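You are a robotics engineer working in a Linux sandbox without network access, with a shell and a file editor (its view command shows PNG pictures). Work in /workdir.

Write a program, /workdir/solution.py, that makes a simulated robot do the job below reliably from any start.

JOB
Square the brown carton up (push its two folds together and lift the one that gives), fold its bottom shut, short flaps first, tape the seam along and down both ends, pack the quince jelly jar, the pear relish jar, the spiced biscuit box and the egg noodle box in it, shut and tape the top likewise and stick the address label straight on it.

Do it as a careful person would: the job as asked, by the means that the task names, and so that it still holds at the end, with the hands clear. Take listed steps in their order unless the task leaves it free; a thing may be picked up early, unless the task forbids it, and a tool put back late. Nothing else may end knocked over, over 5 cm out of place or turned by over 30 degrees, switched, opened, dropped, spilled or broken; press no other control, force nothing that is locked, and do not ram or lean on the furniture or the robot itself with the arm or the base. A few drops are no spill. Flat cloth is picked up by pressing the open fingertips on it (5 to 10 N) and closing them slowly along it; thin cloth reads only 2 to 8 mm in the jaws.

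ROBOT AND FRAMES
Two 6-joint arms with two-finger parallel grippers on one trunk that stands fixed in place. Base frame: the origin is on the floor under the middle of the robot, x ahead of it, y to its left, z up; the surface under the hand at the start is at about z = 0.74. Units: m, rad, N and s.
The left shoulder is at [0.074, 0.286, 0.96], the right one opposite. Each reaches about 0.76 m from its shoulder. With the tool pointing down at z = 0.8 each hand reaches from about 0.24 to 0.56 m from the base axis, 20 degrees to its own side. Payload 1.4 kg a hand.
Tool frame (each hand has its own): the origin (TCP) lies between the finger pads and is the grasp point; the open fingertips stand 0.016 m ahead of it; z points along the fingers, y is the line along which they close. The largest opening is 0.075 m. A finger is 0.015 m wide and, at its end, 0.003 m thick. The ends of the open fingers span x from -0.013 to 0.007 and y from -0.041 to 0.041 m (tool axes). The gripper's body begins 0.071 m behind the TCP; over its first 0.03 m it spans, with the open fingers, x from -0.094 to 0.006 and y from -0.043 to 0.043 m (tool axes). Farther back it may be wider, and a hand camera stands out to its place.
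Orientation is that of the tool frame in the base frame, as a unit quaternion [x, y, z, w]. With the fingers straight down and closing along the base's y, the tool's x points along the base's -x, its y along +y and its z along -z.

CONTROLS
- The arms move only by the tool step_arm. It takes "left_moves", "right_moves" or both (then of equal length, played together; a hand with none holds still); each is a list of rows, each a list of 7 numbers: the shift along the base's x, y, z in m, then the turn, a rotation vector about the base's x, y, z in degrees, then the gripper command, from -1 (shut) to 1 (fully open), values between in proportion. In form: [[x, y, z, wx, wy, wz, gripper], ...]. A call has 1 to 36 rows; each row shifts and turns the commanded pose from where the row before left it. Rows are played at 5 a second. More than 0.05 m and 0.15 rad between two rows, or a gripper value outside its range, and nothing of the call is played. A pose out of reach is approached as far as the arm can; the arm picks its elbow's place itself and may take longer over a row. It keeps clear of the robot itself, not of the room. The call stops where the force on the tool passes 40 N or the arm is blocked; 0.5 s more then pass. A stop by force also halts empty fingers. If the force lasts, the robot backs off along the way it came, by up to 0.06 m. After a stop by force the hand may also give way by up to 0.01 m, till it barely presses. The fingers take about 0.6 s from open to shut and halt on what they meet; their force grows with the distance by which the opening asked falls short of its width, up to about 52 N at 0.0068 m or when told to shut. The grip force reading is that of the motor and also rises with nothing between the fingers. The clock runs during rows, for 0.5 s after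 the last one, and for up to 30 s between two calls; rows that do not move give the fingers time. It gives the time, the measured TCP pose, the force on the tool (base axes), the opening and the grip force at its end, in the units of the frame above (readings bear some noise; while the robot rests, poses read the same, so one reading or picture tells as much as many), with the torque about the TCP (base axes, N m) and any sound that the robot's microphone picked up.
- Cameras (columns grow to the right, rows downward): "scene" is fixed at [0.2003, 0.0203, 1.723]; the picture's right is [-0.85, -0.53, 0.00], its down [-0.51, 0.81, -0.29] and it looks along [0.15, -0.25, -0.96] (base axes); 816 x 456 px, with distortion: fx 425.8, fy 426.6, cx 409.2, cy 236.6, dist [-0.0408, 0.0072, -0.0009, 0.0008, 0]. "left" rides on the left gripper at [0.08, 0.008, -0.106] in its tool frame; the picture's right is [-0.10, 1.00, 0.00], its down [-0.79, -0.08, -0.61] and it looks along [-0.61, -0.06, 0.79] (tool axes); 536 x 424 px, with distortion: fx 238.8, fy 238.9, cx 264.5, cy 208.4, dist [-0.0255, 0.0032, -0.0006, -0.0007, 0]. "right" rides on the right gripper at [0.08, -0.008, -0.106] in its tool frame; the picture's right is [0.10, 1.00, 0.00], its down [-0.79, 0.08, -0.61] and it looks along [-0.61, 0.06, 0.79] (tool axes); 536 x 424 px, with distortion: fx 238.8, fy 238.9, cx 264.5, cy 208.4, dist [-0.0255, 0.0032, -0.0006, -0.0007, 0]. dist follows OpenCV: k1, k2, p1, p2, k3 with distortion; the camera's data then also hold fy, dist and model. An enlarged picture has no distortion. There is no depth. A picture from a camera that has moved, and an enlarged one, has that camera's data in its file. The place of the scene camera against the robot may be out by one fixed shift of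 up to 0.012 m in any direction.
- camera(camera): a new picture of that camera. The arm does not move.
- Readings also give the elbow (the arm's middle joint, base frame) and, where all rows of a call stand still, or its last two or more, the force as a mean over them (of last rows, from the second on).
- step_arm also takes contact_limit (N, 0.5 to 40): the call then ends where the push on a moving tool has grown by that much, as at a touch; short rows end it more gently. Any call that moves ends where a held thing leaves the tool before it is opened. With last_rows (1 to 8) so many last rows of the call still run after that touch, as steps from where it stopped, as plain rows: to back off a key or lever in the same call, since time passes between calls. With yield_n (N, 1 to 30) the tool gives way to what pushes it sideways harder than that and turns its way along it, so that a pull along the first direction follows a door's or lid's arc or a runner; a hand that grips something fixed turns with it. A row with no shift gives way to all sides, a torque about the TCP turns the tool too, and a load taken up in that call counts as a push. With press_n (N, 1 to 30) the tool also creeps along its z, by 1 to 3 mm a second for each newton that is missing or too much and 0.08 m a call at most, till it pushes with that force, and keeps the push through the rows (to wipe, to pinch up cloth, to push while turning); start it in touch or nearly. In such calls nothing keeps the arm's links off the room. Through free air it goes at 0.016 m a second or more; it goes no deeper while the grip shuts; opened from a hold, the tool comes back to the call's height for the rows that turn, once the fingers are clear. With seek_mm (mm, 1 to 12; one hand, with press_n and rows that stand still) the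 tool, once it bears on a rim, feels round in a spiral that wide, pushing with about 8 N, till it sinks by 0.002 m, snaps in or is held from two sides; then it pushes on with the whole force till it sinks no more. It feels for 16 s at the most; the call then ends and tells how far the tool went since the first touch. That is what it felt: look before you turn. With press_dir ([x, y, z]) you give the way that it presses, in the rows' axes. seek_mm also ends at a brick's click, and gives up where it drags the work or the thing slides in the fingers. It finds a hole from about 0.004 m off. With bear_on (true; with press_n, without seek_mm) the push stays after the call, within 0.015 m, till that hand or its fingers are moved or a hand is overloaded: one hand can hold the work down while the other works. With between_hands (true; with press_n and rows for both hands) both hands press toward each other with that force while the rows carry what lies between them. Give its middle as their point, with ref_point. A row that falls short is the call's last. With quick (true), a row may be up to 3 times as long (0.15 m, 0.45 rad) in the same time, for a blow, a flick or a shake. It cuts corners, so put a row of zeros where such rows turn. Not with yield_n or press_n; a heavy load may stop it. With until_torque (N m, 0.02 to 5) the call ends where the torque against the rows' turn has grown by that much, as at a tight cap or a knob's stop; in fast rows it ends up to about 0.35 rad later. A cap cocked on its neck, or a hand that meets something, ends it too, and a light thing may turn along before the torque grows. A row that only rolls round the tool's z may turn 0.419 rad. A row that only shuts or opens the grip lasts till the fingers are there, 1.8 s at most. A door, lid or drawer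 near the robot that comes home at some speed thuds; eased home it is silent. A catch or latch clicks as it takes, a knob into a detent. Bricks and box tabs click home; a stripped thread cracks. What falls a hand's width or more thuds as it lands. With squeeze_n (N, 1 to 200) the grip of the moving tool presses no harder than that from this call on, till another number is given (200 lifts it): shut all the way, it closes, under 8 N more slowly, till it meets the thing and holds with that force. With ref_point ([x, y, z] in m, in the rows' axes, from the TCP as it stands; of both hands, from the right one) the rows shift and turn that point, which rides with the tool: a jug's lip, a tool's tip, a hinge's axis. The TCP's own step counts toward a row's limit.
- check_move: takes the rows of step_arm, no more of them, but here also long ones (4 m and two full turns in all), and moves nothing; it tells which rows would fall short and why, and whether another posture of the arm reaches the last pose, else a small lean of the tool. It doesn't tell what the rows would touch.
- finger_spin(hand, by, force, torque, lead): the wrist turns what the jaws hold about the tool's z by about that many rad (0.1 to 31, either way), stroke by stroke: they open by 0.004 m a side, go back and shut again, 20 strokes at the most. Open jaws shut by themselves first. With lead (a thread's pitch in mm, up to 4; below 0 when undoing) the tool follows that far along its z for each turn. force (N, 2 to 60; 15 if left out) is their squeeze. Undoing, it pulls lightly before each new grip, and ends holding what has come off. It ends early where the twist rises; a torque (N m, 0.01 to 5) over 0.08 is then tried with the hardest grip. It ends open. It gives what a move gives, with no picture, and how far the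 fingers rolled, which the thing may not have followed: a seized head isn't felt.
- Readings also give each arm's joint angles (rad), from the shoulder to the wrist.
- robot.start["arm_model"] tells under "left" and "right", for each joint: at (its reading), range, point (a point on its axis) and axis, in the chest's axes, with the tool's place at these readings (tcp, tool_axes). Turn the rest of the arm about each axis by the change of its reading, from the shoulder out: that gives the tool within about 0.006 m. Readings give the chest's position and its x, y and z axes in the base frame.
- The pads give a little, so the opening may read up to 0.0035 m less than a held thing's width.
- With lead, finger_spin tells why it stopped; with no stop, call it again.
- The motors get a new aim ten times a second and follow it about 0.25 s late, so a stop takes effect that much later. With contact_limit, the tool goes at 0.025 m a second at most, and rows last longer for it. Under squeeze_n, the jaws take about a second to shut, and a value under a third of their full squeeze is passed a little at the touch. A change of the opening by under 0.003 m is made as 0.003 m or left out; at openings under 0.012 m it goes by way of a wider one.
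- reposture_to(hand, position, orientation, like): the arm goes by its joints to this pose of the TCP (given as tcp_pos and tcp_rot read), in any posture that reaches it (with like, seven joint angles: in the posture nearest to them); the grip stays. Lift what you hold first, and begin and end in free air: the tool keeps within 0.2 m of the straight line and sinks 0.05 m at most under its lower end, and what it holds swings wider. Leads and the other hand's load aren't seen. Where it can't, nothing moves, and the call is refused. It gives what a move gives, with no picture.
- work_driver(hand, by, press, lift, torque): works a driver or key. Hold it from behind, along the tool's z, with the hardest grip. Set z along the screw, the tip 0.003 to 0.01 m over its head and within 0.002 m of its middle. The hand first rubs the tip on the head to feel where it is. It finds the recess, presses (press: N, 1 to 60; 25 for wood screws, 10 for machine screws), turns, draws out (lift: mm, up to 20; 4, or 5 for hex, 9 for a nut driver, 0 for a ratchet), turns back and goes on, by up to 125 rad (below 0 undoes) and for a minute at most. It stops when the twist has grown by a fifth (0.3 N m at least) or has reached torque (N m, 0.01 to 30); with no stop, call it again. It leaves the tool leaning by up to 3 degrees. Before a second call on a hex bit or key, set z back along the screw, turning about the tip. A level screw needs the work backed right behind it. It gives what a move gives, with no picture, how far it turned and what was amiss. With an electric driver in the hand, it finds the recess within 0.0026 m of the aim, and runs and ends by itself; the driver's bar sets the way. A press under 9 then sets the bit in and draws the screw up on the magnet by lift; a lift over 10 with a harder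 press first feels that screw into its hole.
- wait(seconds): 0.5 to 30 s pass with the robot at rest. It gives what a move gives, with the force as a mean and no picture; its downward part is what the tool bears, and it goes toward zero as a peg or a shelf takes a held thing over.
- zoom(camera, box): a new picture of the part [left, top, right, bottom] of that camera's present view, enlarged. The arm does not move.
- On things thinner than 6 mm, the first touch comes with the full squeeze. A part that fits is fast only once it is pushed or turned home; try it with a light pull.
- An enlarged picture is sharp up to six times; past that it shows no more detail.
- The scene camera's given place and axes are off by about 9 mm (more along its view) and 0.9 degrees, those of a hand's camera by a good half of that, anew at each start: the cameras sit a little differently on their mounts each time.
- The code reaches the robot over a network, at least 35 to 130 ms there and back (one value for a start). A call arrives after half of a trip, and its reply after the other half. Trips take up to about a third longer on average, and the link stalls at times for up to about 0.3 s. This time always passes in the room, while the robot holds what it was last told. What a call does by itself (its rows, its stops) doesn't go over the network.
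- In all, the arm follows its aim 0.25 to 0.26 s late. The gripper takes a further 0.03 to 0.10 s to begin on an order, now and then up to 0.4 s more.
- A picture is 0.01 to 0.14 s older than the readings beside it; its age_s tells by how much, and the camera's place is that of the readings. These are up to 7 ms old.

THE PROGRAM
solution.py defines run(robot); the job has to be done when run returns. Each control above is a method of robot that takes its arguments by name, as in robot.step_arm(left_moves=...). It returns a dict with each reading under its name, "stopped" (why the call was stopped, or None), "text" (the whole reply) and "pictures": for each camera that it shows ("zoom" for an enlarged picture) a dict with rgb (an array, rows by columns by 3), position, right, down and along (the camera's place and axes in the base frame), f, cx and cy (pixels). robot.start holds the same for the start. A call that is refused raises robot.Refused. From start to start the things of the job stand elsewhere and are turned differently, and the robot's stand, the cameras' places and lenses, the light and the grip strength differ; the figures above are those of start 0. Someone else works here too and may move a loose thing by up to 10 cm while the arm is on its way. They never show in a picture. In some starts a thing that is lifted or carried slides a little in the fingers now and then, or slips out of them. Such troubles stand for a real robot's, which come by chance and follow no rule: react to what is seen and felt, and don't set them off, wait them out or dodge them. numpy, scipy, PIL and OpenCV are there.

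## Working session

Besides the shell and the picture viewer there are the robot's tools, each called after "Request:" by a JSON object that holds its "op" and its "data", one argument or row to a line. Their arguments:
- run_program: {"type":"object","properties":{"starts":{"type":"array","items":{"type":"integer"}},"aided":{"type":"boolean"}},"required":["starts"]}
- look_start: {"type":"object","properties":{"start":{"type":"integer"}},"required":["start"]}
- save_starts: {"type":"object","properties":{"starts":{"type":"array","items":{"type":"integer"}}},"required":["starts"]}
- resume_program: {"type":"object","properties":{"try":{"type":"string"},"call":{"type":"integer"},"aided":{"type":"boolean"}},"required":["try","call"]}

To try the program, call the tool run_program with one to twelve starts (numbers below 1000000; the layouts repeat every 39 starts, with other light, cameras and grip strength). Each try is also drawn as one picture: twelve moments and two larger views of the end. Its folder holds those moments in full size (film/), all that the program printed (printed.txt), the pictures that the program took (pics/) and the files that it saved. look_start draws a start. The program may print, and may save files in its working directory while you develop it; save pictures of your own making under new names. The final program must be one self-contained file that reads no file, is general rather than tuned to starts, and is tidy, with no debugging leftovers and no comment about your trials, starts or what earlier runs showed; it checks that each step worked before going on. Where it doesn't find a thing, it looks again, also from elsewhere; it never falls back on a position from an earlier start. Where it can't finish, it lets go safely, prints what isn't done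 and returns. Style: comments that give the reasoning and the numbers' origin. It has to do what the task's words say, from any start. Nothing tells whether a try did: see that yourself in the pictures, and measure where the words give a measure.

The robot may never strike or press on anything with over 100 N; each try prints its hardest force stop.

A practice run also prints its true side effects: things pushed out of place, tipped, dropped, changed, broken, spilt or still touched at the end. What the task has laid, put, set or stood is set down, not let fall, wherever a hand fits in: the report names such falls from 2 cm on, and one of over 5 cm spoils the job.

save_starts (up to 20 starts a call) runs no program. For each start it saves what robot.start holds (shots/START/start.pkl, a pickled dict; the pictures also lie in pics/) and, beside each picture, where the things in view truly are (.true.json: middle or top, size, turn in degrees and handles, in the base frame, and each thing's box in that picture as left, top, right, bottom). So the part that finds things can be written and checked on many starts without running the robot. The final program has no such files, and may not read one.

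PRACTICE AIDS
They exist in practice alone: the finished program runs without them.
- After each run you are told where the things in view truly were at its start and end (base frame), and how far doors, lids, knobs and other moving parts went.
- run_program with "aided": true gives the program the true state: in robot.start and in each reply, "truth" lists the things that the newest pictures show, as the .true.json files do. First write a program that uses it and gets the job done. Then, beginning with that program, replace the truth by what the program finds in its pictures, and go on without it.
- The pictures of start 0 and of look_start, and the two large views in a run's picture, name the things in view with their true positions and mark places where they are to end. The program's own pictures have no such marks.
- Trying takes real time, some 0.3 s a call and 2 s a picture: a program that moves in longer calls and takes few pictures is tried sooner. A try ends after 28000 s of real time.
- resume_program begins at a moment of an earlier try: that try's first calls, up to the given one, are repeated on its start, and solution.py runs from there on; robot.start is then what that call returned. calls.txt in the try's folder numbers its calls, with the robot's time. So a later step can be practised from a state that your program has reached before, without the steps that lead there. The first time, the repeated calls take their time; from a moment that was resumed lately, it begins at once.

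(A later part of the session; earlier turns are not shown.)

```bash
cd /workdir; cat src/a_math.py src/b_rig.py
```

```text
import copy
import functools
import math

import cv2
import numpy as np
from scipy.optimize import least_squares
from scipy.spatial.transform import Rotation

X, Y, Z = np.eye(3)
TABLE = 0.74
BOARD = TABLE + 0.008  # top of the two wooden boards


class Trouble(Exception):
    """A step cannot be done; the text says which."""


# ---------------------------------------------------------------- geometry

def vec(*values):
    return np.array(values, float)


def norm(v):
    return float(np.linalg.norm(v))


def unit(v):
    return np.asarray(v, float) / np.linalg.norm(v)


def cross(a, b):
    return np.array([a[1] * b[2] - a[2] * b[1], a[2] * b[0] - a[0] * b[2], a[0] * b[1] - a[1] * b[0]])


def turn(rotvec):
    return cv2.Rodrigues(np.asarray(rotvec, float))[0]


def rot(axis, degrees):
    return turn(unit(axis) * math.radians(degrees))


def rotvec(R):
    return Rotation.from_matrix(R).as_rotvec()


def cos(degrees):
    return math.cos(math.radians(degrees))


def sin(degrees):
    return math.sin(math.radians(degrees))


def heading(v):
    return math.degrees(math.atan2(v[1], v[0]))


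def wrap(degrees, period=360):
    return (degrees + period / 2) % period - period / 2


def axes(z, x=None, y=None):
    """Right-handed axes with this z, and x or y as near as can be to the given one."""
    z = unit(z)
    if x is None:
        x = cross(y, z)
    x = unit(x - z * np.dot(x, z))
    return np.column_stack([x, cross(z, x), z])


class Pose:
    """A frame: origin p and axes R. pose @ pose chains frames, pose @ points places points."""

    def __init__(self, p=(0, 0, 0), R=np.eye(3)):
        self.p, self.R = np.array(p, float), np.array(R, float)

    def __matmul__(self, other):
        if isinstance(other, Pose):
            return Pose(self.p + self.R @ other.p, self.R @ other.R)
        return self.p + np.asarray(other, float) @ self.R.T

    def __add__(self, shift):
        return Pose(self.p + shift, self.R)

    def __sub__(self, shift):
        return Pose(self.p - shift, self.R)

    def inv(self):
        return Pose(-self.p @ self.R, self.R.T)

    def toward(self, other, share):
        return Pose(self.p + share * (other.p - self.p), turn(share * rotvec(other.R @ self.R.T)) @ self.R)

    def turned(self, R, about):
        return Pose(about + R @ (self.p - about), R @ self.R)


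# ---------------------------------------------------------------- arm model
# Lengths and joint ranges are those of robot.start["arm_model"], whose third joint is fixed
# and left out here. side is +1 for the right arm and -1 for the left, its mirror image.

RANGE = np.array([[-2.583, 3.019], [-1.536, 2.059], [0.035, 3.054],
                  [-1.536, 1.536], [0.035, 3.107], [-2.059, 2.059]])
UPPER_ARM, FOREARM, WRIST = vec(0, 0, 0.264), vec(-0.06, 0, 0.245), vec(0, 0, 0.074)
HAND = vec(0.044, 0, 0.1664)  # from the fifth joint to the TCP, tool axes
TIP = vec(-0.003, 0, 0.016)  # middle of the fingers' ends, tool axes


def chain(side, q):
    """A point on each joint's axis, the axes, and the tool's pose."""
    R = turn(side * q[0] * Z)
    at = vec(0.06, -0.3 * side, 0.96)
    points, spins = [at], [side * Z]
    at = at + 0.02 * R[:, 0]
    for angle, link in zip(q[1:4], (UPPER_ARM, FOREARM, WRIST)):
        points.append(at)
        spins.append(R[:, 1])
        R = R @ turn(angle * Y)
        at = at + R @ link
    spins.append(side * R[:, 0])
    R = R @ turn(side * (q[4] - math.pi / 2) * X)
    spins.append(side * R[:, 2])
    R = R @ turn(side * q[5] * Z)
    return np.array(points + [at, at]), np.array(spins), Pose(at + R @ HAND, R)


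def forward(side, q):
    return chain(side, q)[2]


def inverse(side, pose):
    """The joint angles of a tool pose (elbow up), or None beyond the arm's length."""
    w = pose.p - pose.R @ HAND - vec(0.06, -0.3 * side, 0.96)
    azimuth = math.atan2(w[1], w[0])
    R = turn(-azimuth * Z) @ pose.R
    pitch = math.atan2(R[0, 2], R[2, 2])
    out = math.hypot(w[0], w[1]) - 0.02 - WRIST[2] * math.sin(pitch)
    up = w[2] - WRIST[2] * math.cos(pitch)
    a, b = UPPER_ARM[2], math.hypot(FOREARM[0], FOREARM[2])
    bend = (out * out + up * up - a * a - b * b) / (2 * a * b)
    if abs(bend) > 1:
        return None
    bend = math.acos(bend)
    q2 = math.atan2(out, up) - math.atan2(b * math.sin(bend), a + b * math.cos(bend))
    q3 = bend + math.atan2(-FOREARM[0], FOREARM[2])
    level = vec(math.cos(pitch), 0, -math.sin(pitch))
    return vec(side * azimuth, q2, q3, wrap(pitch - q2 - q3, 2 * math.pi),
               math.acos(min(1, max(-1, side * R[1, 2]))),
               side * math.atan2(cross(level, R[:, 0]) @ R[:, 2], level @ R[:, 0]))


def joint_torques(side, q, loads):
    """Torques at the joints of forces given as (point in tool axes, force in base axes)."""
    points, spins, tool = chain(side, q)
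    torques = np.zeros(6)
    for at, force in loads:
        torques += (spins * np.cross(tool @ at - points, force)).sum(1)
    return torques


def own_weight(side, q):
    """Torques of the arm's weight, from rough link masses (kg) at the links' middles."""
    points, spins, tool = chain(side, q)
    middles = [*(points[1:4] + points[2:5]) / 2, points[4], tool @ vec(-0.035, 0, -0.09)]
    torques = np.zeros(6)
    for last, (mass, at) in enumerate(zip((1.4, 1.0, 0.46, 0.35, 0.65), middles), 2):
        torques[:last] += (spins * np.cross(at - points, -9.81 * mass * Z)).sum(1)[:last]
    return torques


# ---------------------------------------------------------------- driving the arms
# Each joint is a spring between its aim and its reading, with dry friction. These figures
# follow from how far the readings trail the aims under known loads. Leading the aim by
# torque / stiffness makes a hand rest where it is wanted and push with a chosen force.

STIFFNESS = vec(80, 80, 80, 10, 10, 10)  # N m / rad
FRICTION = vec(0.35, 0.75, 0.55, 0.06, 0.065, 0.047)  # N m
FLEX = np.radians([0.05, 0.05, 0.08, 0.45, 0.45, 0.45])  # rad / N m, beyond what the motors read
PLAY = math.radians(0.26)  # slack of the first joint; weight takes up that of the others
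WIDEST = 0.075


class Arm:
    """One arm. Poses and joint angles are true ones unless their name says read or aim."""

    def __init__(self, name):
        self.name, self.side = name, 1 if name == "right" else -1
        self.offset = np.zeros(6)  # true minus read joint angles, found by calibrate()
        self.mount = None  # the hand camera in tool axes
        self.carry(None)
        self.lead, self.trim, self.slack = np.zeros(6), np.zeros(6), 0.0
        self.aim = self.goal = self.grip = None

    def carry(self, thing, hold=None):
        """Note what the hand holds, and that thing's frame in tool axes."""
        self.load, self.hold = thing, hold
        self.carried = [(hold @ thing.middle, -thing.weight * Z)] if thing else []
        self.held = placed(hold, thing.balls) if thing else np.zeros((0, 4))

    def take_reading(self, reply):
        self.read = np.delete(np.array(reply[self.name + "_joint angles"], float), 2)
        self.read_pose = Pose(reply[self.name + "_tcp_pos"],
                              Rotation.from_quat(reply[self.name + "_tcp_rot"]).as_matrix())
        self.width = reply[self.name + "_gripper_width"]

    def sag(self, q):
        weight = own_weight(self.side, q) + joint_torques(self.side, q, self.carried)
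        return FLEX * weight + vec(self.slack, 0, 0, 0, 0, 0)

    @property
    def q(self):
        return self.read + self.offset + self.sag(self.read) - FLEX * self.strain()

    @property
    def pose(self):
        return forward(self.side, self.q)

    @property
    def tip(self):
        return self.pose @ TIP

    @property
    def target(self):
        return forward(self.side, self.goal)

    def forget_aim(self):
        """After a stop the robot aims at where it stands."""
        self.aim = self.read_pose
        self.lead, self.trim, self.push = np.zeros(6), np.zeros(6), np.zeros(6)
        self.goal, self.force = self.q, None

    def room(self, q):
        """How far (rad) the nearest joint is from its end."""
        if q is None:
            return -9.0
        return min((q - self.offset - RANGE[:, 0]).min(), (RANGE[:, 1] - q + self.offset).min())

    def solve(self, pose):
        q = inverse(self.side, pose)
        if self.room(q) < -0.03:
            raise Trouble(f"the {self.name} hand cannot reach {np.round(pose.p, 2)}")
        return q

    def line(self, *poses, step=0.025, rows=1):
        """Joint angles, one set a row, along straight lines through the poses."""
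        path, start = [], self.target
        for end in poses:
            count = math.ceil(max(rows, norm(end.p - start.p) / step, norm(rotvec(end.R @ start.R.T)) / (4 * step)))
            path += [self.solve(start.toward(end, k / count)) for k in range(1, count + 1)]
            start = end
        return path

    def aim_for(self, q, push):
        """The aim that brings the joints to q while they exert the torques push."""
        moved = q - self.goal
        self.lead = np.clip(self.lead + 8 * moved, -FRICTION / STIFFNESS, FRICTION / STIFFNESS)
        self.slack = float(np.clip(self.slack - moved[0], -PLAY, PLAY))
        self.trim *= np.exp(-np.abs(moved) / 0.15)  # what held in one posture fades in the next
        self.goal, self.push = q, push
        torques = push - joint_torques(self.side, q, self.carried)
        aim = q - self.offset - self.sag(q) + torques / STIFFNESS + FLEX * push + self.lead + self.trim
        aim = np.clip(aim, RANGE[:, 0] + 0.004, RANGE[:, 1] - 0.004)
        aim[2] = max(aim[2], 0.27)  # short of the stretched elbow, where two postures meet
        return forward(self.side, aim)

    def correct(self):
        """A joint that fell short gets more of a lead; one that overshot is led back."""
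        error = self.goal - self.q
        error[np.abs(error) < 0.0006] = 0
        self.trim = np.clip(self.trim + error * (error * self.lead > 0), -0.04, 0.04)
        self.lead = np.where(error == 0, self.lead, np.sign(error) * FRICTION / STIFFNESS)

    def strain(self):
        """Torques that the joints exert on what the hand touches, from how far they trail."""
        aimed = inverse(self.side, self.aim)
        trail = np.zeros(6) if aimed is None else aimed - self.read - self.lead - self.trim
        return trail * STIFFNESS + joint_torques(self.side, self.read, self.carried)

    def felt(self, at=TIP):
        """The force that the hand exerts at a point given in tool axes."""
        points, spins, tool = chain(self.side, self.q)
        levers = np.cross(spins, tool @ at - points)
        return np.linalg.lstsq(levers / FRICTION[:, None], self.strain() / FRICTION, rcond=None)[0]


class Rig:
    """The robot: plays paths of true joint angles and takes pictures with true camera poses."""

    def __init__(self, robot):
        self.robot = robot
        self.left, self.right = self.arms = Arm("left"), Arm("right")
        for arm in self.arms:
            arm.take_reading(robot.start)
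            arm.forget_aim()
            arm.grip = WIDEST
            arm.mount = arm.read_pose.inv() @ View(robot.start["pictures"][arm.name]).pose
        self.lenses = {name: View(robot.start["pictures"][name]) for name in ("scene", "left", "right")}
        self.scene_error = Pose()
        self.heard = ""  # the sounds of the last path

    def play(self, paths, forces=None, grips=None, **options):
        """Play {arm: path} together; False if the robot stopped on the way.

        forces maps an arm to the (point in tool axes, force) that it exerts at the path's end,
        or to a list of these, one a row. grips maps an arm to its opening (m) at the end."""
        count = max(map(len, paths.values()))
        tracks = {}
        for arm, path in paths.items():
            force, push0, grip0 = (forces or {}).get(arm), arm.push, arm.grip
            arm.grip = (grips or {}).get(arm, grip0)
            tracks[arm] = [(arm.aim, grip0)]
            for k in range(count):
                q, share = path[min(k, len(path) - 1)], (k + 1) / count
                if isinstance(force, list):
                    push = joint_torques(arm.side, q, [force[min(k, len(force) - 1)]])
                else:
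                    push = (1 - share) * push0 + share * joint_torques(arm.side, q, [force] if force else [])
                tracks[arm].append((arm.aim_for(q, push), grip0 + share * (arm.grip - grip0)))
            arm.aim, arm.force = tracks[arm][-1][0], force[-1] if isinstance(force, list) else force
        rows, self.heard = {arm: [] for arm in paths}, ""
        for k in range(count):
            steps = {arm: (t[k + 1][0].p - t[k][0].p, rotvec(t[k + 1][0].R @ t[k][0].R.T))
                     for arm, t in tracks.items()}
            # A row may be 0.05 m and 0.15 rad long at the most.
            parts = max(1 + int(max(norm(shift) / 0.048, norm(spin) / 0.145)) for shift, spin in steps.values())
            for arm, (shift, spin) in steps.items():
                grip = min(1.0, max(-1.0, 2 * tracks[arm][k + 1][1] / WIDEST - 1))
                rows[arm] += [[*(shift / parts).tolist(), *np.degrees(spin / parts).tolist(), float(grip)]] * parts
        for first in range(0, len(next(iter(rows.values()))), 36):
            moves = {arm.name + "_moves": r[first:first + 36] for arm, r in rows.items()}
            reply = self.robot.step_arm(**moves, **options)
            self.heard += str(reply.get("heard") or "")
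            for arm in self.arms:
                arm.take_reading(reply)
            if reply["stopped"] or "out of reach" in reply["text"]:
                for arm in self.arms if reply["stopped"] else paths:
                    arm.forget_aim()
                return False
        return True

    def move(self, arm, *poses, force=None, grip=None, step=0.025, rows=1, **options):
        """Straight lines of one hand; force is exerted at the fingertips."""
        return self.play({arm: arm.line(*poses, step=step, rows=rows)},
                         None if force is None else {arm: (TIP, force)},
                         None if grip is None else {arm: grip}, **options)

    def settle(self, *arms, within=0.0012):
        """Work off what friction or a springy load has left between the goal and the hand."""
        for _ in range(3):
            off = [arm for arm in arms if norm(arm.pose.p - arm.target.p) > within]
            if not off:
                return
            for arm in off:
                arm.correct()
            self.play({arm: [arm.goal] * 2 for arm in off}, {arm: arm.force for arm in off})

    def aimed(self, view, arm):
        """The view with its camera's true pose and with the arms that may hide things in it."""
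        view.pose = arm.pose @ arm.mount if arm else self.scene_error @ view.pose
        view.postures = [(each, each.q - each.offset, each.width) for each in self.arms]
        return view

    def preview(self, arm=None):
        """A camera as it stands now, to tell what a picture would take in."""
        return self.aimed(copy.copy(self.lenses[arm.name if arm else "scene"]), arm)

    def look(self, arm=None, box=None):
        """A picture by a hand's camera or, with no arm, the scene's; enlarged if box is given."""
        name = arm.name if arm else "scene"
        if box is None:
            reply = self.robot.camera(camera=name)
        else:
            reply, name = self.robot.zoom(camera=name, box=[int(round(b)) for b in box]), "zoom"
        return self.aimed(View(reply["pictures"][name], arm), arm)


def joint_line(side, start, end, step=0.035):
    """Joint angles, one set a row, on the straight way in joint space; eased at both ends."""
    probes = [forward(side, start + (end - start) * k / 8) for k in range(9)]
    length = sum(max(norm(a.p - b.p), norm(rotvec(a.R @ b.R.T)) / 3.6) for a, b in zip(probes, probes[1:]))
    count = math.ceil(length / step) + 2
    speeds = np.minimum(1, np.minimum(np.arange(count) + 1, count - np.arange(count)) / 2.5)
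    return [start + (end - start) * share for share in np.cumsum(speeds) / speeds.sum()]


# ---------------------------------------------------------------- pictures

class View:
    """A picture with its camera's pose (x right, y down, z along) and lens."""

    def __init__(self, picture, arm=None):
        self.rgb, self.arm = np.ascontiguousarray(picture["rgb"]), arm
        U, _, W = np.linalg.svd(np.column_stack([picture["right"], picture["down"], picture["along"]]))
        self.pose = Pose(picture["position"], U @ W)
        self.f = picture["f"]
        self.K = np.array([[self.f, 0, picture["cx"]], [0, picture.get("fy", self.f), picture["cy"]], [0, 0, 1]])
        self.dist = np.array(picture.get("dist", np.zeros(5)), float)
        self.size = self.rgb.shape[1::-1]
        self.postures = []
        if arm:
            self.q = arm.q - arm.offset

    def blockers(self):
        """Balls round the arms, grown to close the gaps between them."""
        balls = np.vstack([part for arm, q, width in self.postures for part in arm_balls(arm, q + arm.offset, width)])
        balls[:, 3] += 0.006
        return balls[np.linalg.norm(balls[:, :3] - self.pose.p, axis=1) > balls[:, 3] + 0.012]

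    def project(self, points):
        """Pixels of base-frame points; far outside the picture for points that it cannot show."""
        c = (np.asarray(points, float) - self.pose.p) @ self.pose.R
        x, y = c[..., 0] / np.maximum(c[..., 2], 1e-3), c[..., 1] / np.maximum(c[..., 2], 1e-3)
        k1, k2, p1, p2, k3 = self.dist
        r2 = np.minimum(x * x + y * y, 3.0)  # the lens model holds within the field of view only
        radial = 1 + r2 * (k1 + r2 * (k2 + r2 * k3))
        xc, yc = np.clip(x, -2, 2), np.clip(y, -2, 2)
        u = x * radial + 2 * p1 * xc * yc + p2 * (r2 + 2 * xc * xc)
        v = y * radial + 2 * p2 * xc * yc + p1 * (r2 + 2 * yc * yc)
        return np.stack([self.K[0, 0] * u + self.K[0, 2], self.K[1, 1] * v + self.K[1, 2]], -1)

    def sight(self, pixels):
        """Lines of sight through pixels in the camera's axes, with z = 1."""
        flat = cv2.undistortPoints(np.asarray(pixels, float).reshape(-1, 1, 2), self.K, self.dist).reshape(-1, 2)
        return np.column_stack([flat, np.ones(len(flat))])

    def on_level(self, pixels, z):
        rays = self.sight(pixels) @ self.pose.R.T
        return self.pose.p + rays * ((z - self.pose.p[2]) / rays[:, 2])[:, None]
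```

```bash
cd /workdir; cat src/d_space.py src/f_things.py
```

```text
# ---------------------------------------------------------------- keeping clear
# The arms are covered with balls (rows of x, y, z, radius) and the room with boxes.

class Box:
    """A block, as an obstacle and as a part of what the cameras look for; paint is its colour."""

    def __init__(self, pose, size, paint=None):
        self.pose, self.half, self.paint = pose, np.asarray(size, float) / 2, paint

    def beyond(self, points):
        return np.abs(points) - self.half

    def gaps(self, balls):
        beyond = self.beyond((balls[:, :3] - self.pose.p) @ self.pose.R)
        return np.linalg.norm(np.maximum(beyond, 0), axis=1) + np.minimum(beyond.max(1), 0) - balls[:, 3]

    def corners(self):
        return self.pose @ (self.half * [[x, y, z] for x in (-1, 1) for y in (-1, 1) for z in (-1, 1)])

    def balls(self):
        """Balls that about fill it."""
        radius = max(0.012, self.half.min())
        spans = np.maximum(self.half - radius, 0)
        grid = np.stack(np.meshgrid(*(np.linspace(-s, s, 1 + math.ceil(s / radius) * 2) for s in spans)), -1).reshape(-1, 3)
        grid = grid[self.beyond(grid)[:, 0] < 1e-4 - min(radius, self.half[0])]
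        return np.column_stack([self.pose @ grid, np.full(len(grid), radius)])

    def edges(self, eye, spacing):
        """Points on the edges, as shares of the half sizes, and the edges' directions."""
        points, along = [], []
        for k in range(3):
            count = int(2 * self.half[k] / spacing)
            for a, b in ((1, 1), (1, -1), (-1, 1), (-1, -1)):
                points += [np.roll([(2 * i + 1) / count - 1, a, b], k) for i in range(count)]
                along += [self.pose.R[:, k]] * count
        return np.array(points), np.array(along)

    def spans(self, eye, rays):
        """Where rays enter and leave each pair of faces, and the normals where they enter."""
        sign = np.copysign(1, rays)
        normals = -sign[:, :, None] * np.eye(3)
        return (-sign * self.half - eye) / (rays + 1e-12), (sign * self.half - eye) / (rays + 1e-12), normals

    def cast(self, eye, rays):
        """How far unit rays go till they meet it (9 m if they do not), and its normal there."""
        enter, leave, normals = self.spans(self.pose.inv() @ eye, rays @ self.pose.R)
        depth = enter.max(1)
        return (np.where((depth < leave.min(1)) & (depth > 0), depth, 9),
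                normals[np.arange(len(rays)), enter.argmax(1)] @ self.pose.R.T)


class Can(Box):
    """A cylinder about its z axis."""

    def __init__(self, pose, radius, height, paint=None):
        super().__init__(pose, (2 * radius, 2 * radius, height), paint)

    def beyond(self, points):
        return np.column_stack([np.hypot(points[:, 0], points[:, 1]), np.abs(points[:, 2])]) - self.half[1:]

    def edges(self, eye, spacing):
        eye = self.pose.inv() @ eye
        graze = math.acos(min(1, self.half[0] / math.hypot(eye[0], eye[1])))
        count = int(2 * self.half[2] / spacing)
        rims = [(a, z, 0) for z in (-1, 1) for a in np.arange(0, 2 * math.pi, spacing / self.half[0])]
        sides = [(math.atan2(eye[1], eye[0]) + a, (2 * i + 1) / count - 1, 1)
                 for a in (-graze, graze) for i in range(count)]
        angle, z, upright = np.array(rims + sides).T
        along = np.column_stack([-np.sin(angle) * (1 - upright), np.cos(angle) * (1 - upright), upright])
        return np.column_stack([np.cos(angle), np.sin(angle), z]), along @ self.pose.R.T

    def spans(self, eye, rays):
        enter, leave, normals = super().spans(eye, rays)
        flat = (rays[:, :2] ** 2).sum(1) + 1e-12
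        middle = -rays[:, :2] @ eye[:2] / flat
        square = middle ** 2 - (eye[:2] @ eye[:2] - self.half[0] ** 2) / flat
        half = np.copysign(np.sqrt(np.abs(square)), square)
        enter[:, :2], leave[:, :2] = (middle - half)[:, None], (middle + half)[:, None]
        normals[:, 0] = (eye + enter[:, :1] * rays) * (1, 1, 0) / self.half[0]
        return enter, leave, normals


TABLE_TOP = Box(Pose((0.7, 0, TABLE - 0.05)), (1.05, 3, 0.1))
CHEST = Box(Pose((0, 0, 0.85)), (0.33, 0.8, 0.14))  # with the margin that check_move shows round it


def string_of(start, end, radius, count):
    return np.column_stack([np.linspace(start, end, count), np.full(count, radius)])


def placed(pose, balls):
    return np.column_stack([pose @ balls[:, :3], balls[:, 3]])


# A finger is a flat triangle, straight along x = 0.006: its z, how far it spans toward -x, and
# half its thickness. The inner face is at y = 0.
FINGER = np.vstack([string_of((0.006 - half, half, z), (half - span, half, z), half, 2 + int(span / 0.018))
                    for z, span, half in ((0.0145, 0.008, 0.0015), (0.007, 0.014, 0.002), (0, 0.02, 0.0025),
                                          (-0.01, 0.029, 0.004), (-0.02, 0.038, 0.005), (-0.03, 0.049, 0.007),
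                                          (-0.042, 0.062, 0.009), (-0.063, 0.096, 0.0125))])
PALM = np.vstack([string_of((-0.082, y, -0.085), (-0.008, y, -0.085), 0.016, 5) for y in (-0.03, 0, 0.03)]
                 + [string_of((-0.044, 0, -0.11), (-0.044, 0, -0.14), 0.032, 2), [[-0.083, 0, -0.103, 0.017]],
                    string_of((0, 0, -0.125), (0.06, 0, -0.125), 0.011, 4), [[0.085, 0, -0.12, 0.021]]])


def hand_balls(width):
    finger = FINGER + (0, width / 2, 0, 0)
    return np.vstack([finger, finger * (1, -1, 1, 1), PALM])


def arm_balls(arm, q, width=None):
    """Balls round the hand, what it holds, the wrist and the forearm; and round the upper arm."""
    points, spins, tool = chain(arm.side, q)
    hand = placed(tool, np.vstack([hand_balls(arm.grip if width is None else width), arm.held]))
    wrist = string_of(points[4] - 0.03 * spins[4], points[4] + 0.03 * spins[4], 0.036, 3)
    return (np.vstack([hand, wrist, string_of(points[3], points[2], 0.05, 6)]),
            string_of(points[1], points[2], 0.05, 6))


def ball_gap(these, those):
    return (np.linalg.norm(these[:, None, :3] - those[:, :3], axis=2) - these[:, 3:] - those[:, 3]).min()


def clearance(arm, q, boxes, others=None, width=None, touched=()):
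    """The least gap between the arm and the boxes, its own upper arm and the balls others.

    The fingertips may meet the boxes touched; from there on the gap has to open like a cone."""
    balls, upper = arm_balls(arm, q, width)
    gaps = [box.gaps(balls).min() for box in boxes] + [ball_gap(balls[:-6], upper) + 0.02]
    if others is not None:
        near = others[np.linalg.norm(others[:, :3] - balls[0, :3], axis=1) < 0.6]
        gaps += [ball_gap(balls, near) - 0.01] if len(near) else []
    behind = np.ones(len(balls))
    behind[:2 * len(FINGER)] = np.tile(TIP[2] - FINGER[:, 2], 2)
    gaps += [(box.gaps(balls) * np.maximum(1, 0.07 / behind))[behind > 0.02].min() for box in touched]
    return min(gaps)


def find_way(arm, start, end, boxes, others, margin=0.03):
    """Joint-space corners of a free way from start to end (RRT-Connect, then shortened).

    It keeps the margin off everything, less only as it nears an end that is itself closer."""
    reach = vec(0.45, 0.4, 0.35, 0.22, 0.18, 0.1 + 0.15 * bool(len(arm.held)))  # m of travel per rad
    ends = [(q, clearance(arm, q, boxes, others) - 0.003) for q in (start, end)]

    def free(q):
        wanted = min([margin] + [gap + 5 * margin * norm((q - at) * reach) for at, gap in ends])
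        return clearance(arm, q, boxes, others) >= wanted

    def open_between(a, b):
        count = 1 + int(norm((b - a) * reach) / 0.015)
        return all(free(a + (b - a) * k / count) for k in sorted(range(1, count + 1), key=lambda k: -(k & -k)))

    if open_between(start, end):
        return [start, end]
    chance = np.random.default_rng(0)
    trees = [[[start]], [[end]]]
    for attempt in range(500):
        mine, theirs = trees[attempt % 2], trees[1 - attempt % 2]
        aim = start + (end - start) * chance.random() + chance.normal(size=6) * chance.uniform(0.03, 0.2) / reach
        aim = np.clip(aim, RANGE[:, 0] + arm.offset + (0, 0, 0.4, 0, 0, 0), RANGE[:, 1] + arm.offset)
        branch = min(mine, key=lambda b: norm((b[-1] - aim) * reach))
        new = branch[-1] + (aim - branch[-1]) * min(1, 0.12 / norm((aim - branch[-1]) * reach))
        if not open_between(branch[-1], new):
            continue
        mine.append(branch + [new])
        meeting = min(theirs, key=lambda b: norm((b[-1] - new) * reach))
        if open_between(new, meeting[-1]):
            way = (mine[-1] + meeting[::-1])[::-1 if attempt % 2 else 1]
            short = [0]
            while short[-1] < len(way) - 1:
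                short.append(next((k for k in range(len(way) - 1, short[-1] + 1, -1)
                                   if open_between(way[short[-1]], way[k])), short[-1] + 1))
            return [way[k] for k in short]
    if margin > 0.005:
        return find_way(arm, start, end, boxes, others, margin / 2.5)
    raise Trouble(f"the {arm.name} arm finds no free way")


# ---------------------------------------------------------------- the things on the table
# Sizes are measured in calibrated pictures. Each thing's frame lies under its middle.

def level(x, y, yaw, z=0.0):
    return Pose((x, y, z), rot(Z, yaw))


def moved(pose, shapes):
    copies = [copy.copy(shape) for shape in shapes]
    for shape in copies:
        shape.pose = pose @ shape.pose
    return copies


def block(size, paint, x=0.0, y=0.0, z=0.0):
    return Box(Pose((x, y, z + size[2] / 2)), size, paint)


def can(radius, height, paint, x=0.0, y=0.0, z=0.0):
    return Can(Pose((x, y, z + height / 2)), radius, height, paint)


class Thing:
    """A rigid thing standing on a level. It looks the same after a turn by period.

    patch tells how to seek it in a colour map: paints, height, size and the patch's middle."""

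    def __init__(self, name, parts, patch, floor=BOARD, period=180, weight=0.0, middle=(0, 0, 0.03)):
        self.name, self.parts, self.patch, self.floor, self.period = name, parts, patch, floor, period
        self.weight, self.middle = weight, vec(*middle)
        self.pose = None

    @property
    def balls(self):
        return np.vstack([part.balls() for part in self.parts if part.half.min() > 0.002])

    @property
    def shapes(self):
        return [] if self.pose is None else moved(self.pose, self.parts)

    @property
    def place(self):
        return vec(*self.pose.p[:2], heading(self.pose.R[:, 0]))

    def model(self, values):
        return moved(level(*values, self.floor), self.parts)

    def fit(self, views, guess, others=(), spread=(0.012, 0.012, 8)):
        return Fit(self.model, guess, spread, views, others, spacing=max(0.005, max(self.patch[2]) / 30))

    def seek(self, views, others=(), near=None, reach=9):
        """The best fit among the places where its colours are, or None."""
        paints, height, size, *offset = self.patch
        yaws = np.arange(0, 180, 10) if self.period else [0]
        shares = colour_map(views, paints, self.floor + height)
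        cells = np.column_stack([MAP.reshape(-1, 2), np.tile((self.floor + height / 2, 0), (shares.size, 1))])
        for shape in others:
            shares[shape.gaps(cells).reshape(shares.shape) < -0.001] = 0
        fits = []
        for x, y, yaw in patches(shares, size, yaws, near, reach):
            for turned in range(0, max(self.period, 1), 180):
                at = level(x, y, yaw + turned) @ -vec(*(offset or (0, 0)), 0)
                fits.append(self.fit(views, (*at[:2], yaw + turned), others))
        fits = [fit for fit in fits if all(shape.gaps(vec(*fit.values[:2], self.floor + height / 2, 0)[None]) > -0.002
                                           for shape in others)]
        return max(fits, key=lambda fit: fit.quality, default=None)

    def put(self, fit):
        """Of the turns that look alike, it keeps the one nearest to what it had."""
        x, y, yaw = fit.values
        before = yaw if self.pose is None else self.place[2]
        self.pose = level(x, y, before + wrap(yaw - before, self.period) if self.period else 0, self.floor)


def jar():
    return Thing("a jar", [can(0.0245, 0.052, "jar"), can(0.0232, 0.0095, "lid", z=0.0585)],
                 (("jar", "red"), 0.047, (0.045, 0.045)), period=0, weight=1.6)


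def packet(name, size, paint):
    return Thing(name, [block(size, paint)], ((paint,), size[2] - 0.011, size[:2]), weight=0.8)


def slab(name, size):
    return Thing(name, [block(size, "tan")], (("not table",), size[2], size[:2]), floor=TABLE)


# The tape gun lies on its side; x runs along its handle toward the roller.
ROLLER = vec(0.1425, -0.052, 0.029)
HUB = (0.03, 0.01)
GUN = [block((0.12, 0.024, 0.028), "blue", -0.094, -0.0175, 0.015), can(0.0535, 0.047, "orange", *HUB, 0.005),
       can(0.036, 0.002, "blue", *HUB, 0.052), can(0.01, 0.051, "black", *ROLLER[:2], 0.003),
       block((0.05, 0.04, 0.047), None, 0.12, -0.018, 0.005)]

# The label lies on its feeder and overhangs it toward -x.
LABEL = vec(0.114, 0.076, 0.0002)
FEEDER = [block((0.1065, 0.118, 0.073), "black", 0.031), block(LABEL, "white", z=0.0745)]

# The instruction card is a tent of two sheets, with its origin under the middle of its front edge.
CARD = [Box(Pose((0.0965 + 0.048 * side, 0, 0.1325), rot(Y, -20 * side)), (0.003, 0.44, 0.282)) for side in (-1, 1)]

# The carton: half its length and half its width between the creases, and its walls' height.
LONG, WIDE, DEEP = 0.095, 0.0675, 0.101
SHEET, FLAP = 0.0035, 0.0685
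SIDES = "left", "right", "near", "far"


class Carton:
    """Its pose lies in the middle of the rim that is worked on, with x along the long walls to
    the right and z out of that end. skew (degrees) shifts the far wall to the right. folds are
    that end's flap angles, from 0 (open) to 90 (shut); floored says that the other end is shut."""

    def __init__(self, pose, skew=0.0, floored=False):
        self.pose, self.skew, self.floored = pose, skew, floored
        self.folds = dict.fromkeys(SIDES, 0.0)

    def but(self, **changes):
        """A copy with other flap angles (by side), pose, skew or floored."""
        other = copy.copy(self)
        other.folds = {side: changes.pop(side, angle) for side, angle in self.folds.items()}
        other.__dict__.update(changes)
        return other

    @property
    def across(self):
        """The direction of the short walls in its own axes."""
        return vec(sin(self.skew), cos(self.skew), 0)

    def flap(self, side, angle=None):
        """A flap's frame: on its crease, with y out of its outer face and z along it."""
        angle = self.folds[side] if angle is None else angle
        sign = 1 if side in ("right", "far") else -1
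        if side in ("left", "right"):
            # The short flaps are creased lower by the sheet's thickness, to lie under the long ones.
            middle, out = sign * LONG * X - 0.004 * Z, sign * cross(self.across, Z)
        else:
            middle, out = sign * WIDE * self.across, sign * Y
        along, out_now = Z * cos(angle) - out * sin(angle), out * cos(angle) + Z * sin(angle)
        return self.pose @ Pose(middle + out * SHEET / 2, np.column_stack([cross(out_now, along), out_now, along]))

    def leaf(self, side, angle=None):
        width = 2 * (WIDE if side in ("left", "right") else LONG) - 0.005
        return Box(self.flap(side, angle) @ Pose(FLAP / 2 * Z), (width, SHEET, FLAP), "tan")

    @property
    def walls(self):
        """The walls with what is at the other end: open flaps or the floor."""
        shapes = []
        for side in SIDES:
            crease = self.flap(side, 0)
            width, height = (2 * WIDE, DEEP - 0.008) if side in ("left", "right") else (2 * LONG, DEEP)
            shapes.append(Box(crease @ Pose(-height / 2 * Z), (width, SHEET, height), "tan"))
            if not self.floored:
                shapes.append(Box(crease @ Pose(-(height + FLAP / 2) * Z), (width - 0.005, SHEET, FLAP), "tan"))
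        if self.floored:
            shapes.append(Box(self.pose @ Pose((0.002 - DEEP) * Z), (2 * LONG + SHEET, 2 * WIDE + SHEET, 0.008), "tan"))
        return shapes

    def without(self, *sides):
        return self.walls + [self.leaf(side) for side in SIDES if side not in sides]

    @property
    def shapes(self):
        return self.without()

    @property
    def lying(self):
        return self.pose.R[2, 2] < 0.5

    @property
    def lowest(self):
        return min(shape.corners()[:, 2].min() for shape in self.walls)

    def resting(self, skew=None):
        """A copy set on the table; if it lies, another skew leaves the lower wall in its place."""
        other = self.but(skew=self.skew if skew is None else skew)
        if self.lying:
            other.pose = other.pose + (self.flap("near").p - other.flap("near").p)
        other.pose = other.pose + (TABLE - other.lowest) * Z
        return other

    def varied(self, x, y, yaw, skew, *folds):
        """A copy shifted, turned about the upright, skewed and folded by so much more."""
        pose = self.pose.turned(rot(Z, yaw), self.pose @ (-DEEP / 2 * Z)) + (x, y, 0)
        other = self.but(pose=pose, **{side: self.folds[side] + more for side, more in zip(SIDES, folds)})
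        return other.resting(self.skew + skew)
```

```bash
cd /workdir; cat src/g_shop.py src/h_square.py
```

```text
# ---------------------------------------------------------------- the robot at its table

def lean(azimuth, tilt, roll=0):
    """Tool axes that point tilt degrees off straight down toward an azimuth; unrolled, the camera is behind."""
    ahead = rot(Z, azimuth) @ X
    return axes(ahead * sin(tilt) - Z * cos(tilt), x=-ahead * cos(tilt) - Z * sin(tilt)) @ rot(Z, -roll)


def at_point(point, R, at):
    """The pose with axes R that brings its point at to a point of the room."""
    return Pose(point - R @ at, R)


def foremost(R, direction, width=0.0):
    """The point of the fingers' ends (tool axes) that leads when they go in a direction."""
    corners = np.array([[x, y * (width / 2 + 0.003), TIP[2]] for x in (-0.008, 0.006) for y in (1, -1)])
    ahead = corners @ R.T @ direction
    return corners[ahead > ahead.max() - 0.0005].mean(0)


def bearing(arm, point):
    return heading(point - vec(0.06, -0.3 * arm.side, 0))


def steps(start, end, step):
    """Values after start up to end, at most step apart."""
    return np.linspace(start, end, 2 + int(abs(end - start) / step))[1:]


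SEEN = 0.3  # share of its edges from which a thing counts as found; chance fits stay below it


class Shop:
    """The robot and what it knows of the things before it."""

    def __init__(self, robot):
        self.rig = Rig(robot)
        self.left, self.right = self.rig.arms
        self.goods = [packet("the biscuit box", (0.075, 0.048, 0.056), "teal"),
                      packet("the noodle box", (0.06, 0.044, 0.066), "purple"), jar(), jar()]
        self.feeder = Thing("the label feeder", FEEDER, (("white",), 0.075, LABEL[:2]), period=360)
        self.gun = Thing("the tape gun", GUN, (("blue",), 0.045, (0.12, 0.035), -0.094, -0.0175), period=360,
                         weight=5.4, middle=(0.005, 0, 0.029))
        self.card = Thing("the card", CARD, None)
        self.board = slab("the parts board", (0.21, 0.33, 0.008))
        self.gun_board = slab("the tape gun's board", (0.15, 0.33, 0.008))
        self.things = [*self.goods, self.feeder, self.gun, self.card, self.board, self.gun_board]
        self.carton = self.edge = self.gun_home = self.gun_rest = None

    def room(self, *without):
        """The shapes of all things but the carton and those named."""
        return [shape for thing in self.things if thing not in without for shape in thing.shapes]

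    def all(self, *without):
        return self.room(*without) + (self.carton.shapes if self.carton else [])

    def mate(self, arm):
        """Balls round the other arm."""
        other = self.left if arm is self.right else self.right
        return np.vstack(arm_balls(other, other.goal))

    # ---- moving

    def rank(self, arm, options, boxes=None, mate=True):
        """The score and key of the option (key, stations) that leaves the joints and the hand the most room.

        A station is a pose, the jaws' opening, and the boxes that the fingertips may touch in it.
        The score is 1 or more where there is room enough, and below 0 where the hand would brush something."""
        boxes = [CHEST, *(self.room() if boxes is None else boxes)]
        others = self.mate(arm) if mate is True else None if mate is False else mate
        reached = []
        for key, stations in options:
            postures = [inverse(arm.side, pose) for pose, *_ in stations]
            reached.append((min(map(arm.room, postures)), key, stations, postures))
        best = -0.6, None
        for room, key, stations, postures in sorted(reached, key=lambda r: -r[0]):
            score = 1.0 + min(room, 0.4) if room > 0.15 else 1.15 * room / 0.15
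            for q, (_, width, *touched) in zip(postures, stations):
                if room < 0 or score <= best[0]:
                    break
                gap = clearance(arm, q, boxes, others, width, [TABLE_TOP, *touched])
                score = min(score, 1.0 + 10 * (gap - 0.012) if gap > 0.012 else gap / 0.012)
            else:
                best = max(best, (score, key), key=lambda b: b[0])
        return best

    def choose(self, arm, options, boxes=None, mate=True):
        self.score, key = self.rank(arm, options, boxes, mate)
        if key is None:
            raise Trouble(f"the {arm.name} hand has no room to work")
        return key

    def go(self, arm, goal, grip=None, boxes=None):
        """Take a hand through free air to a pose or to joint angles; grip is set on the way."""
        end = arm.solve(goal) if isinstance(goal, Pose) else goal
        grip0, arm.grip = arm.grip, max(arm.grip, grip or 0)
        way = find_way(arm, arm.goal, end, [TABLE_TOP, CHEST, *(self.all() if boxes is None else boxes)], self.mate(arm))
        arm.grip = grip0
        path = [q for a, b in zip(way, way[1:]) for q in joint_line(arm.side, a, b) + [b]]
        if not self.rig.play({arm: path}, grips=None if grip is None else {arm: grip}):
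            raise Trouble(f"the {arm.name} arm was stopped on its way")

    def park(self, arm):
        self.go(arm, PARKED + arm.offset)

    def face(self, arm, point, distance=0.2, turned=0):
        """Point a free hand at a place, which its camera then sees above the fingers."""
        options = []
        for azimuth in range(-40, 41, 20):
            for tilt in (15, 30, 45, 60):
                R = lean(bearing(arm, point) + turned + azimuth, tilt)
                options += [(pose, [(pose, arm.grip)]) for pose in (at_point(point, R @ rot(Z, a), distance * Z) for a in (-90, 0, 90))]
        self.go(arm, self.choose(arm, options, self.all()))

    # ---- looking

    def glance(self, point, radius):
        """Pictures of a place by each camera that has it in view; the scene's is enlarged."""
        views = []
        for arm in (None, *self.rig.arms):
            lens = self.rig.preview(arm)
            middle, depth = lens.project(point), (point - lens.pose.p) @ lens.pose.R[:, 2]
            half = radius * lens.f / max(depth, 0.05)
            if depth > 0.03 and (np.abs(middle - np.divide(lens.size, 2)) < np.divide(lens.size, 2) + half / 2).all():
                box = np.r_[np.maximum(middle - half, 0), np.minimum(middle + half, lens.size)]
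                if arm is None or depth < 0.6:
                    views.append(self.rig.look(arm, None if arm else box))
        return views

    def viewpoints(self, point, arms):
        """Pictures of a place as the cameras stand, and then more and more by the free arms."""
        views = self.glance(point, 0.2)
        yield views
        for turned in (0, -45, 45):
            for arm in arms:
                try:
                    self.face(arm, point, 0.24, turned)
                except Trouble:
                    continue
                views = views + self.glance(point, 0.2)
                yield views

    def survey(self):
        """Calibrate, and find the table's front edge and all that stands on it."""
        views = calibrate(self.rig)
        table = colour_map(views, ("table",), TABLE)
        self.edge = level(*border(table, 1.2, 0.1, 0.5)[0], TABLE)
        # The card stands beyond the boards, which are 0.33 m deep.
        line, rise = border(colour_map(views, ("card",), TABLE) - table, 0.42, self.front(0) + 0.3, self.front(0) + 0.6)
        self.card.pose = level(*line, TABLE) if rise > 0.25 else None
        flat = Thing("the carton", [block((0.325, 0.238, 0.009), "tan")], (("tan",), 0.009, (0.325, 0.238)), TABLE)
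        # Where a thing is not found in the pictures so far, the hands look over the table part by part.
        places = [(arm, vec(x, y, TABLE)) for x in (0.42, 0.6)
                  for arm, y in ((self.right, -0.55), (self.left, 0.1), (self.right, -0.2))]
        for thing in (self.feeder, self.gun, *self.goods, self.board, self.gun_board, flat):
            on_it = {self.board: [self.feeder, *self.goods], self.gun_board: [self.gun]}.get(thing)
            near = (np.mean([each.pose.p for each in on_it], 0), 0.08) if on_it else ()
            near = (self.feeder.pose.p, 0.33) if thing in self.goods else near
            while not (fit := thing.seek(views, self.room(), *near)) or fit.quality < SEEN:
                if not places:
                    raise Trouble(f"{thing.name} is not to be seen")
                arm, place = places.pop(0)
                self.face(arm, place, 0.3)
                views += self.glance(place, 0.25)
            thing.put(fit)
        # Flat, the carton lies on a long wall to the left and a short one to the right, 2 degrees from shut.
        x, y, yaw = flat.place
        pose = level(x, y, wrap(yaw + 90, 180) - 90) @ Pose(-DEEP / 2 * Y, rot(X, 90))
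        self.carton = Carton(pose, 88).resting()

    def front(self, y):
        """The x of the table's front edge."""
        return (self.edge.p @ self.edge.R[:, 0] - y * self.edge.R[1, 0]) / self.edge.R[0, 0]

    def find(self, thing, *arms):
        """Look where a thing is now, with the free arms if need be; True if it is where it was."""
        before, others = thing.place, self.all(thing)
        for views in self.viewpoints(thing.pose.p, arms):
            fit = thing.fit(views, before, others)
            if fit.quality < 1.5 * SEEN:
                sought = thing.seek(views, others, before, 0.25)
                fit = sought if sought and sought.quality > fit.quality + 0.05 else fit
            self.fit = fit
            if fit.quality > SEEN and fit.doubt[:2].max() < 0.002:
                thing.put(fit)
                return norm(fit.values[:2] - before[:2]) < 0.015
        raise Trouble(f"{thing.name} is not to be seen")

    def see_held(self, arm):
        """Look how a thing lies in the jaws, in whose plane it may have slid; False if it is not there."""
        thing, hold = arm.load, arm.hold

        def slid(values):
            return Pose((values[0], 0, values[1]), rot(Y, values[2])) @ hold

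        views, arm.held = self.glance(arm.pose @ hold @ thing.middle, 0.2), arm.held[:0]
        for spread in (vec(0.003, 0.003, 3), vec(0.012, 0.01, 12)):
            fit = self.fit = Fit(lambda values: moved(arm.pose @ slid(values), thing.parts), np.zeros(3), spread, views, self.all(), 0.005)
            if fit.quality > 1.3 * SEEN:
                break
        arm.carry(thing, slid(fit.values) if fit.quality > SEEN else hold)
        return fit.quality > SEEN

    def fit_carton(self, views, shift, skew, folds):
        """Fit the carton's place (within about shift), its skew and its flaps (within so many degrees)."""
        spread = [shift, shift, 400 * shift, skew] + [folds.get(side, 0.01) for side in SIDES]
        return Fit(lambda values: self.carton.varied(*values).shapes, np.zeros(8), spread, views, self.room(), 0.01)

    def see_carton(self, *arms, shift=0.008, skew=0.01, **folds):
        """Look how the carton is now, with the free arms if need be."""
        for views in self.viewpoints(self.carton.pose @ (-0.3 * DEEP * Z), arms):
            fit = self.fit_carton(views, shift, skew, folds)
            for wider in (0.02, 0.035, 0.05):
                if fit.quality < 1.3 * SEEN:
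                    other = self.fit_carton(views, wider, 2 * skew, folds)
                    fit = other if other.quality > fit.quality + 0.04 else fit
            if fit.quality > 1.3 * SEEN and fit.doubt[:2].max() < 0.002 and fit.doubt[2:4].max() < 1.5:
                break
        self.fit = fit
        if fit.quality < SEEN:
            raise Trouble("the carton is not to be seen")
        self.carton = self.carton.varied(*fit.values)
        return self.carton

    def carton_moved(self, *arms, **folds):
        """A last look before the carton is touched."""
        before = self.carton.pose
        return norm(self.see_carton(*arms, **folds).pose.p - before.p) > 0.008

    def tell_apart(self, guesses, skew=0.01, **folds):
        """Take the carton to be like the guess that fits the pictures best, and return its number."""
        views, fits = self.glance(self.carton.pose @ (-0.3 * DEEP * Z), 0.22), []
        for self.carton in guesses:
            fits.append(self.fit_carton(views, 0.008, skew, folds))
        best = int(np.argmax([fit.quality for fit in fits]))
        log('APART', [round(fit.quality, 2) for fit in fits])
        self.carton = guesses[best].varied(*fits[best].values)
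        return best


# ---------------------------------------------------------------- squaring the carton up
# Flat, the creases hold against more than a hand can push. So the left fold is backed by the
# parts board, the left hand pins the lower layer down, and the right one pushes and lifts.

def lower_wall(carton):
    """The frame on the table under the wall that a lying carton rests on; y points away from the robot."""
    return level(*(carton.flap("near", 0) @ (-DEEP / 2 * Z))[:2], heading(carton.pose.R[:, 0]), TABLE)


def beside_board(shop):
    """Where the lower wall lies with its fold at the board, and room for the left hand before it."""
    edge = shop.board.pose.R[:, 0] * -np.sign(shop.board.pose.R[1, 0])
    wall = level(*(shop.board.pose.p + (0.105 + LONG) * edge)[:2], heading(edge), TABLE)
    wall = wall + wall.R[:, 1] * (max(0.465, shop.front(wall.p[1]) + 0.15) - wall.p[0]) / wall.R[0, 1]
    if shop.card.pose:
        corners = shop.card.pose.inv() @ (wall @ [(x, DEEP / 2 + FLAP, 0) for x in (-LONG, LONG + 2 * WIDE)])
        wall = wall - wall.R[:, 1] * np.clip(corners[:, 0].max() + 0.012, 0, 0.05)
    return wall


def slide_to_board(shop):
    """Drag the flat carton under a fingertip till its left fold lies along the board."""
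    rig, right = shop.rig, shop.right
    for _ in range(7):
        wall, aim = lower_wall(shop.carton), beside_board(shop)
        off = aim.inv() @ wall
        askew = heading(off.R[:, 0])
        if abs(askew) < 6 and off.p[0] < 0.014 and abs(off.p[1]) < 0.015:
            return
        # Held toward the corner that trails, it swings round when the other meets the board.
        spot = vec(-0.03, -0.035 * np.sign(askew), 0.011)
        start, end = wall @ spot, aim @ (spot - 0.012 * X)
        options = []
        for R in (lean(bearing(right, start), tilt, roll) for tilt in (5, 15, 25, 35) for roll in range(-90, 91, 45)):
            options.append((R, [(at_point(point, R, foremost(R, -Z)), 0) for point in (start, end, end + 0.1 * Z)]))
        R = shop.choose(right, options)
        low = foremost(R, -Z)
        shop.go(right, at_point(start + 0.04 * Z, R, low), grip=0)
        if shop.carton_moved(right):
            continue
        rig.move(right, at_point(start, R, low), step=0.012)
        rig.move(right, right.target, force=-7 * Z, rows=2)
        rig.move(right, at_point(end, R, low), force=-7 * Z + 1.5 * unit(end - start), step=0.008)
        rig.move(right, at_point(aim @ spot, R, low), rows=3)
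        rig.move(right, right.target + 0.1 * Z)
        shop.carton = shop.carton.but(pose=aim @ wall.inv() @ shop.carton.pose)
        shop.see_carton(right, shift=0.015)
    raise Trouble("the flat carton does not slide to the board")


def overlap(R, ahead):
    """How far closed fingertips that slide on the table reach over the edge of a sheet when they meet it."""
    face = np.array([[x, y, TIP[2]] for x in np.linspace(-0.008, 0.006, 29) for y in np.linspace(-0.003, 0.003, 13)]) @ R.T
    return (face @ ahead).max() - (face @ ahead)[face[:, 2] < face[:, 2].min() + SHEET].max()


def pin_lower_flap(shop):
    """Press the left fingertips on the lower long flap. While the carton is flat, only the 4 mm
    are free by which it juts out under the short flap, and the fingertips are wedged onto these."""
    rig, left, carton = shop.rig, shop.left, shop.carton
    wall = lower_wall(carton)
    flat, ahead = carton.skew > 70, wall.R[:, 1]
    edge = wall @ (vec(0.02, -DEEP / 2 - FLAP, 0) if flat else vec(0.035, 0.012 - DEEP / 2 - FLAP, SHEET))
    swept = [shape for skew in (70, 45, 20, 0) for shape in (carton.resting(skew).leaf(side) for side in ("left", "far"))]
    options = []
    for azimuth in range(-60, 11, 10):
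        for R in (lean(heading(ahead) + azimuth, tilt, roll) for tilt in range(25, 61, 5) for roll in range(-180, 180, 5 if flat else 30)):
            if 0.002 < overlap(R, ahead) < 0.0036 or not flat:
                low = foremost(R, -Z)
                contact = edge - ahead * ((R @ (foremost(R, ahead) - low)) @ ahead - overlap(R, ahead))
                pose = at_point(contact, R, low)
                options.append(((pose, low), [(pose, 0, *swept), (pose - 0.014 * ahead, 0)]))
    pose, low = shop.choose(left, options)
    shop.go(left, pose - 0.012 * ahead + 0.025 * Z, grip=0)
    if flat:
        rig.move(left, pose - 0.01 * ahead, step=0.008)
        rig.settle(left)
        rig.play({left: left.line(pose + 0.004 * ahead, rows=5)}, {left: [(low, 1.5 * ahead - 1.5 * Z)]})
    else:
        rig.move(left, pose + 0.006 * Z, pose, step=0.008)
    rig.play({left: [left.goal] * 3}, {left: (low, 3 * ahead - 5 * Z if flat else -8 * Z)})
    return ahead


def push_folds(shop):
    """Push the right fold toward the left one and up, with the pad of a leaning finger."""
    rig, left, right = shop.rig, shop.left, shop.right
    wall, opened = lower_wall(shop.carton), 90 - shop.carton.skew
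    along, ahead = wall.R[:, 0], wall.R[:, 1]

    def fold(angle):
        return wall @ vec(LONG + 2 * WIDE * cos(angle) + SHEET * sin(angle), -0.015,
                          SHEET + 2 * WIDE * sin(angle) - SHEET * cos(angle))

    seat = min(0.016, fold(opened)[2] - TABLE - 0.002)  # the pad reaches so far past the fold
    options = []
    for forward_tilt in (0, 10, 20, 30):
        for side_tilt in (20, 28):
            R = rot(along, forward_tilt) @ axes(-Z * cos(side_tilt) - along * sin(side_tilt), x=-ahead)
            pad = vec(0.006 if forward_tilt else 0, np.sign(R[:, 1] @ along) * WIDEST / 2, TIP[2] - seat)
            options.append(((R, pad), [(at_point(fold(angle) + gap * along, R, pad), WIDEST)
                                       for angle, gap in ((opened, 0.012), (45, 0), (96, 0))]))
    R, pad = shop.choose(right, options, shop.room(shop.gun_board), mate=False)
    shop.go(right, at_point(fold(opened) + 0.012 * along + 0.03 * Z, R, pad), grip=WIDEST)
    rig.move(right, at_point(fold(opened) + 0.012 * along, R, pad), step=0.01)
    rig.settle(right)
    first = 4 if opened < 8 else 1
    rig.play({right: right.line(at_point(fold(opened) - 0.003 * along, R, pad), rows=6)},
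             {right: (pad, -first * along - 1.5 * (opened < 8) * Z)})
    shop.see_carton(left, skew=2)
    pin_lower_flap(shop)
    start = right.pose @ pad - fold(opened)
    # The creases yield at about 0.4 N m in all; the board slides at 7.5 N.
    angles = np.r_[opened, opened, opened, steps(opened, 40, 3), steps(max(opened, 40), 96, 5)]
    forces = [(pad, -np.interp(angle, (25, 45, 65, 92), (7, 4.8, 3, 1.8)) * along) for angle in angles]
    rig.play({right: [right.solve(at_point(start + fold(angle), R, pad)) for angle in angles]}, {right: forces})
    rig.robot.wait(seconds=6)  # a crease takes a set only by and by
    shop.note("pushed")
    rig.move(right, *(at_point(start + fold(angle) + gap * along, R, pad) for angle, gap in ((75, 0.01), (60, 0.025), (55, 0.05))),
             step=0.012)
    rig.play({left: left.line(left.pose - 0.014 * ahead + 0.01 * Z, left.pose - 0.014 * ahead + 0.04 * Z, step=0.012),
              right: right.line(right.target + 0.08 * Z + 0.03 * along)})
    shop.carton = shop.carton.resting(44)


def open_carton(shop):
    """Open the flat carton so far that it can stand; it springs back by some 40 degrees."""
    for _ in range(4):
        if shop.carton.skew > 75:
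            slide_to_board(shop)
        push_folds(shop)
        shop.tell_apart([shop.carton.resting(skew) for skew in (25, 40, 55, 70, 85)], skew=6)
        shop.see_carton(shop.right, skew=3)
        if shop.carton.skew < 48:
            break
    if shop.carton.skew > 56:
        raise Trouble("the flat carton does not open")
    shop.park(shop.left)
```

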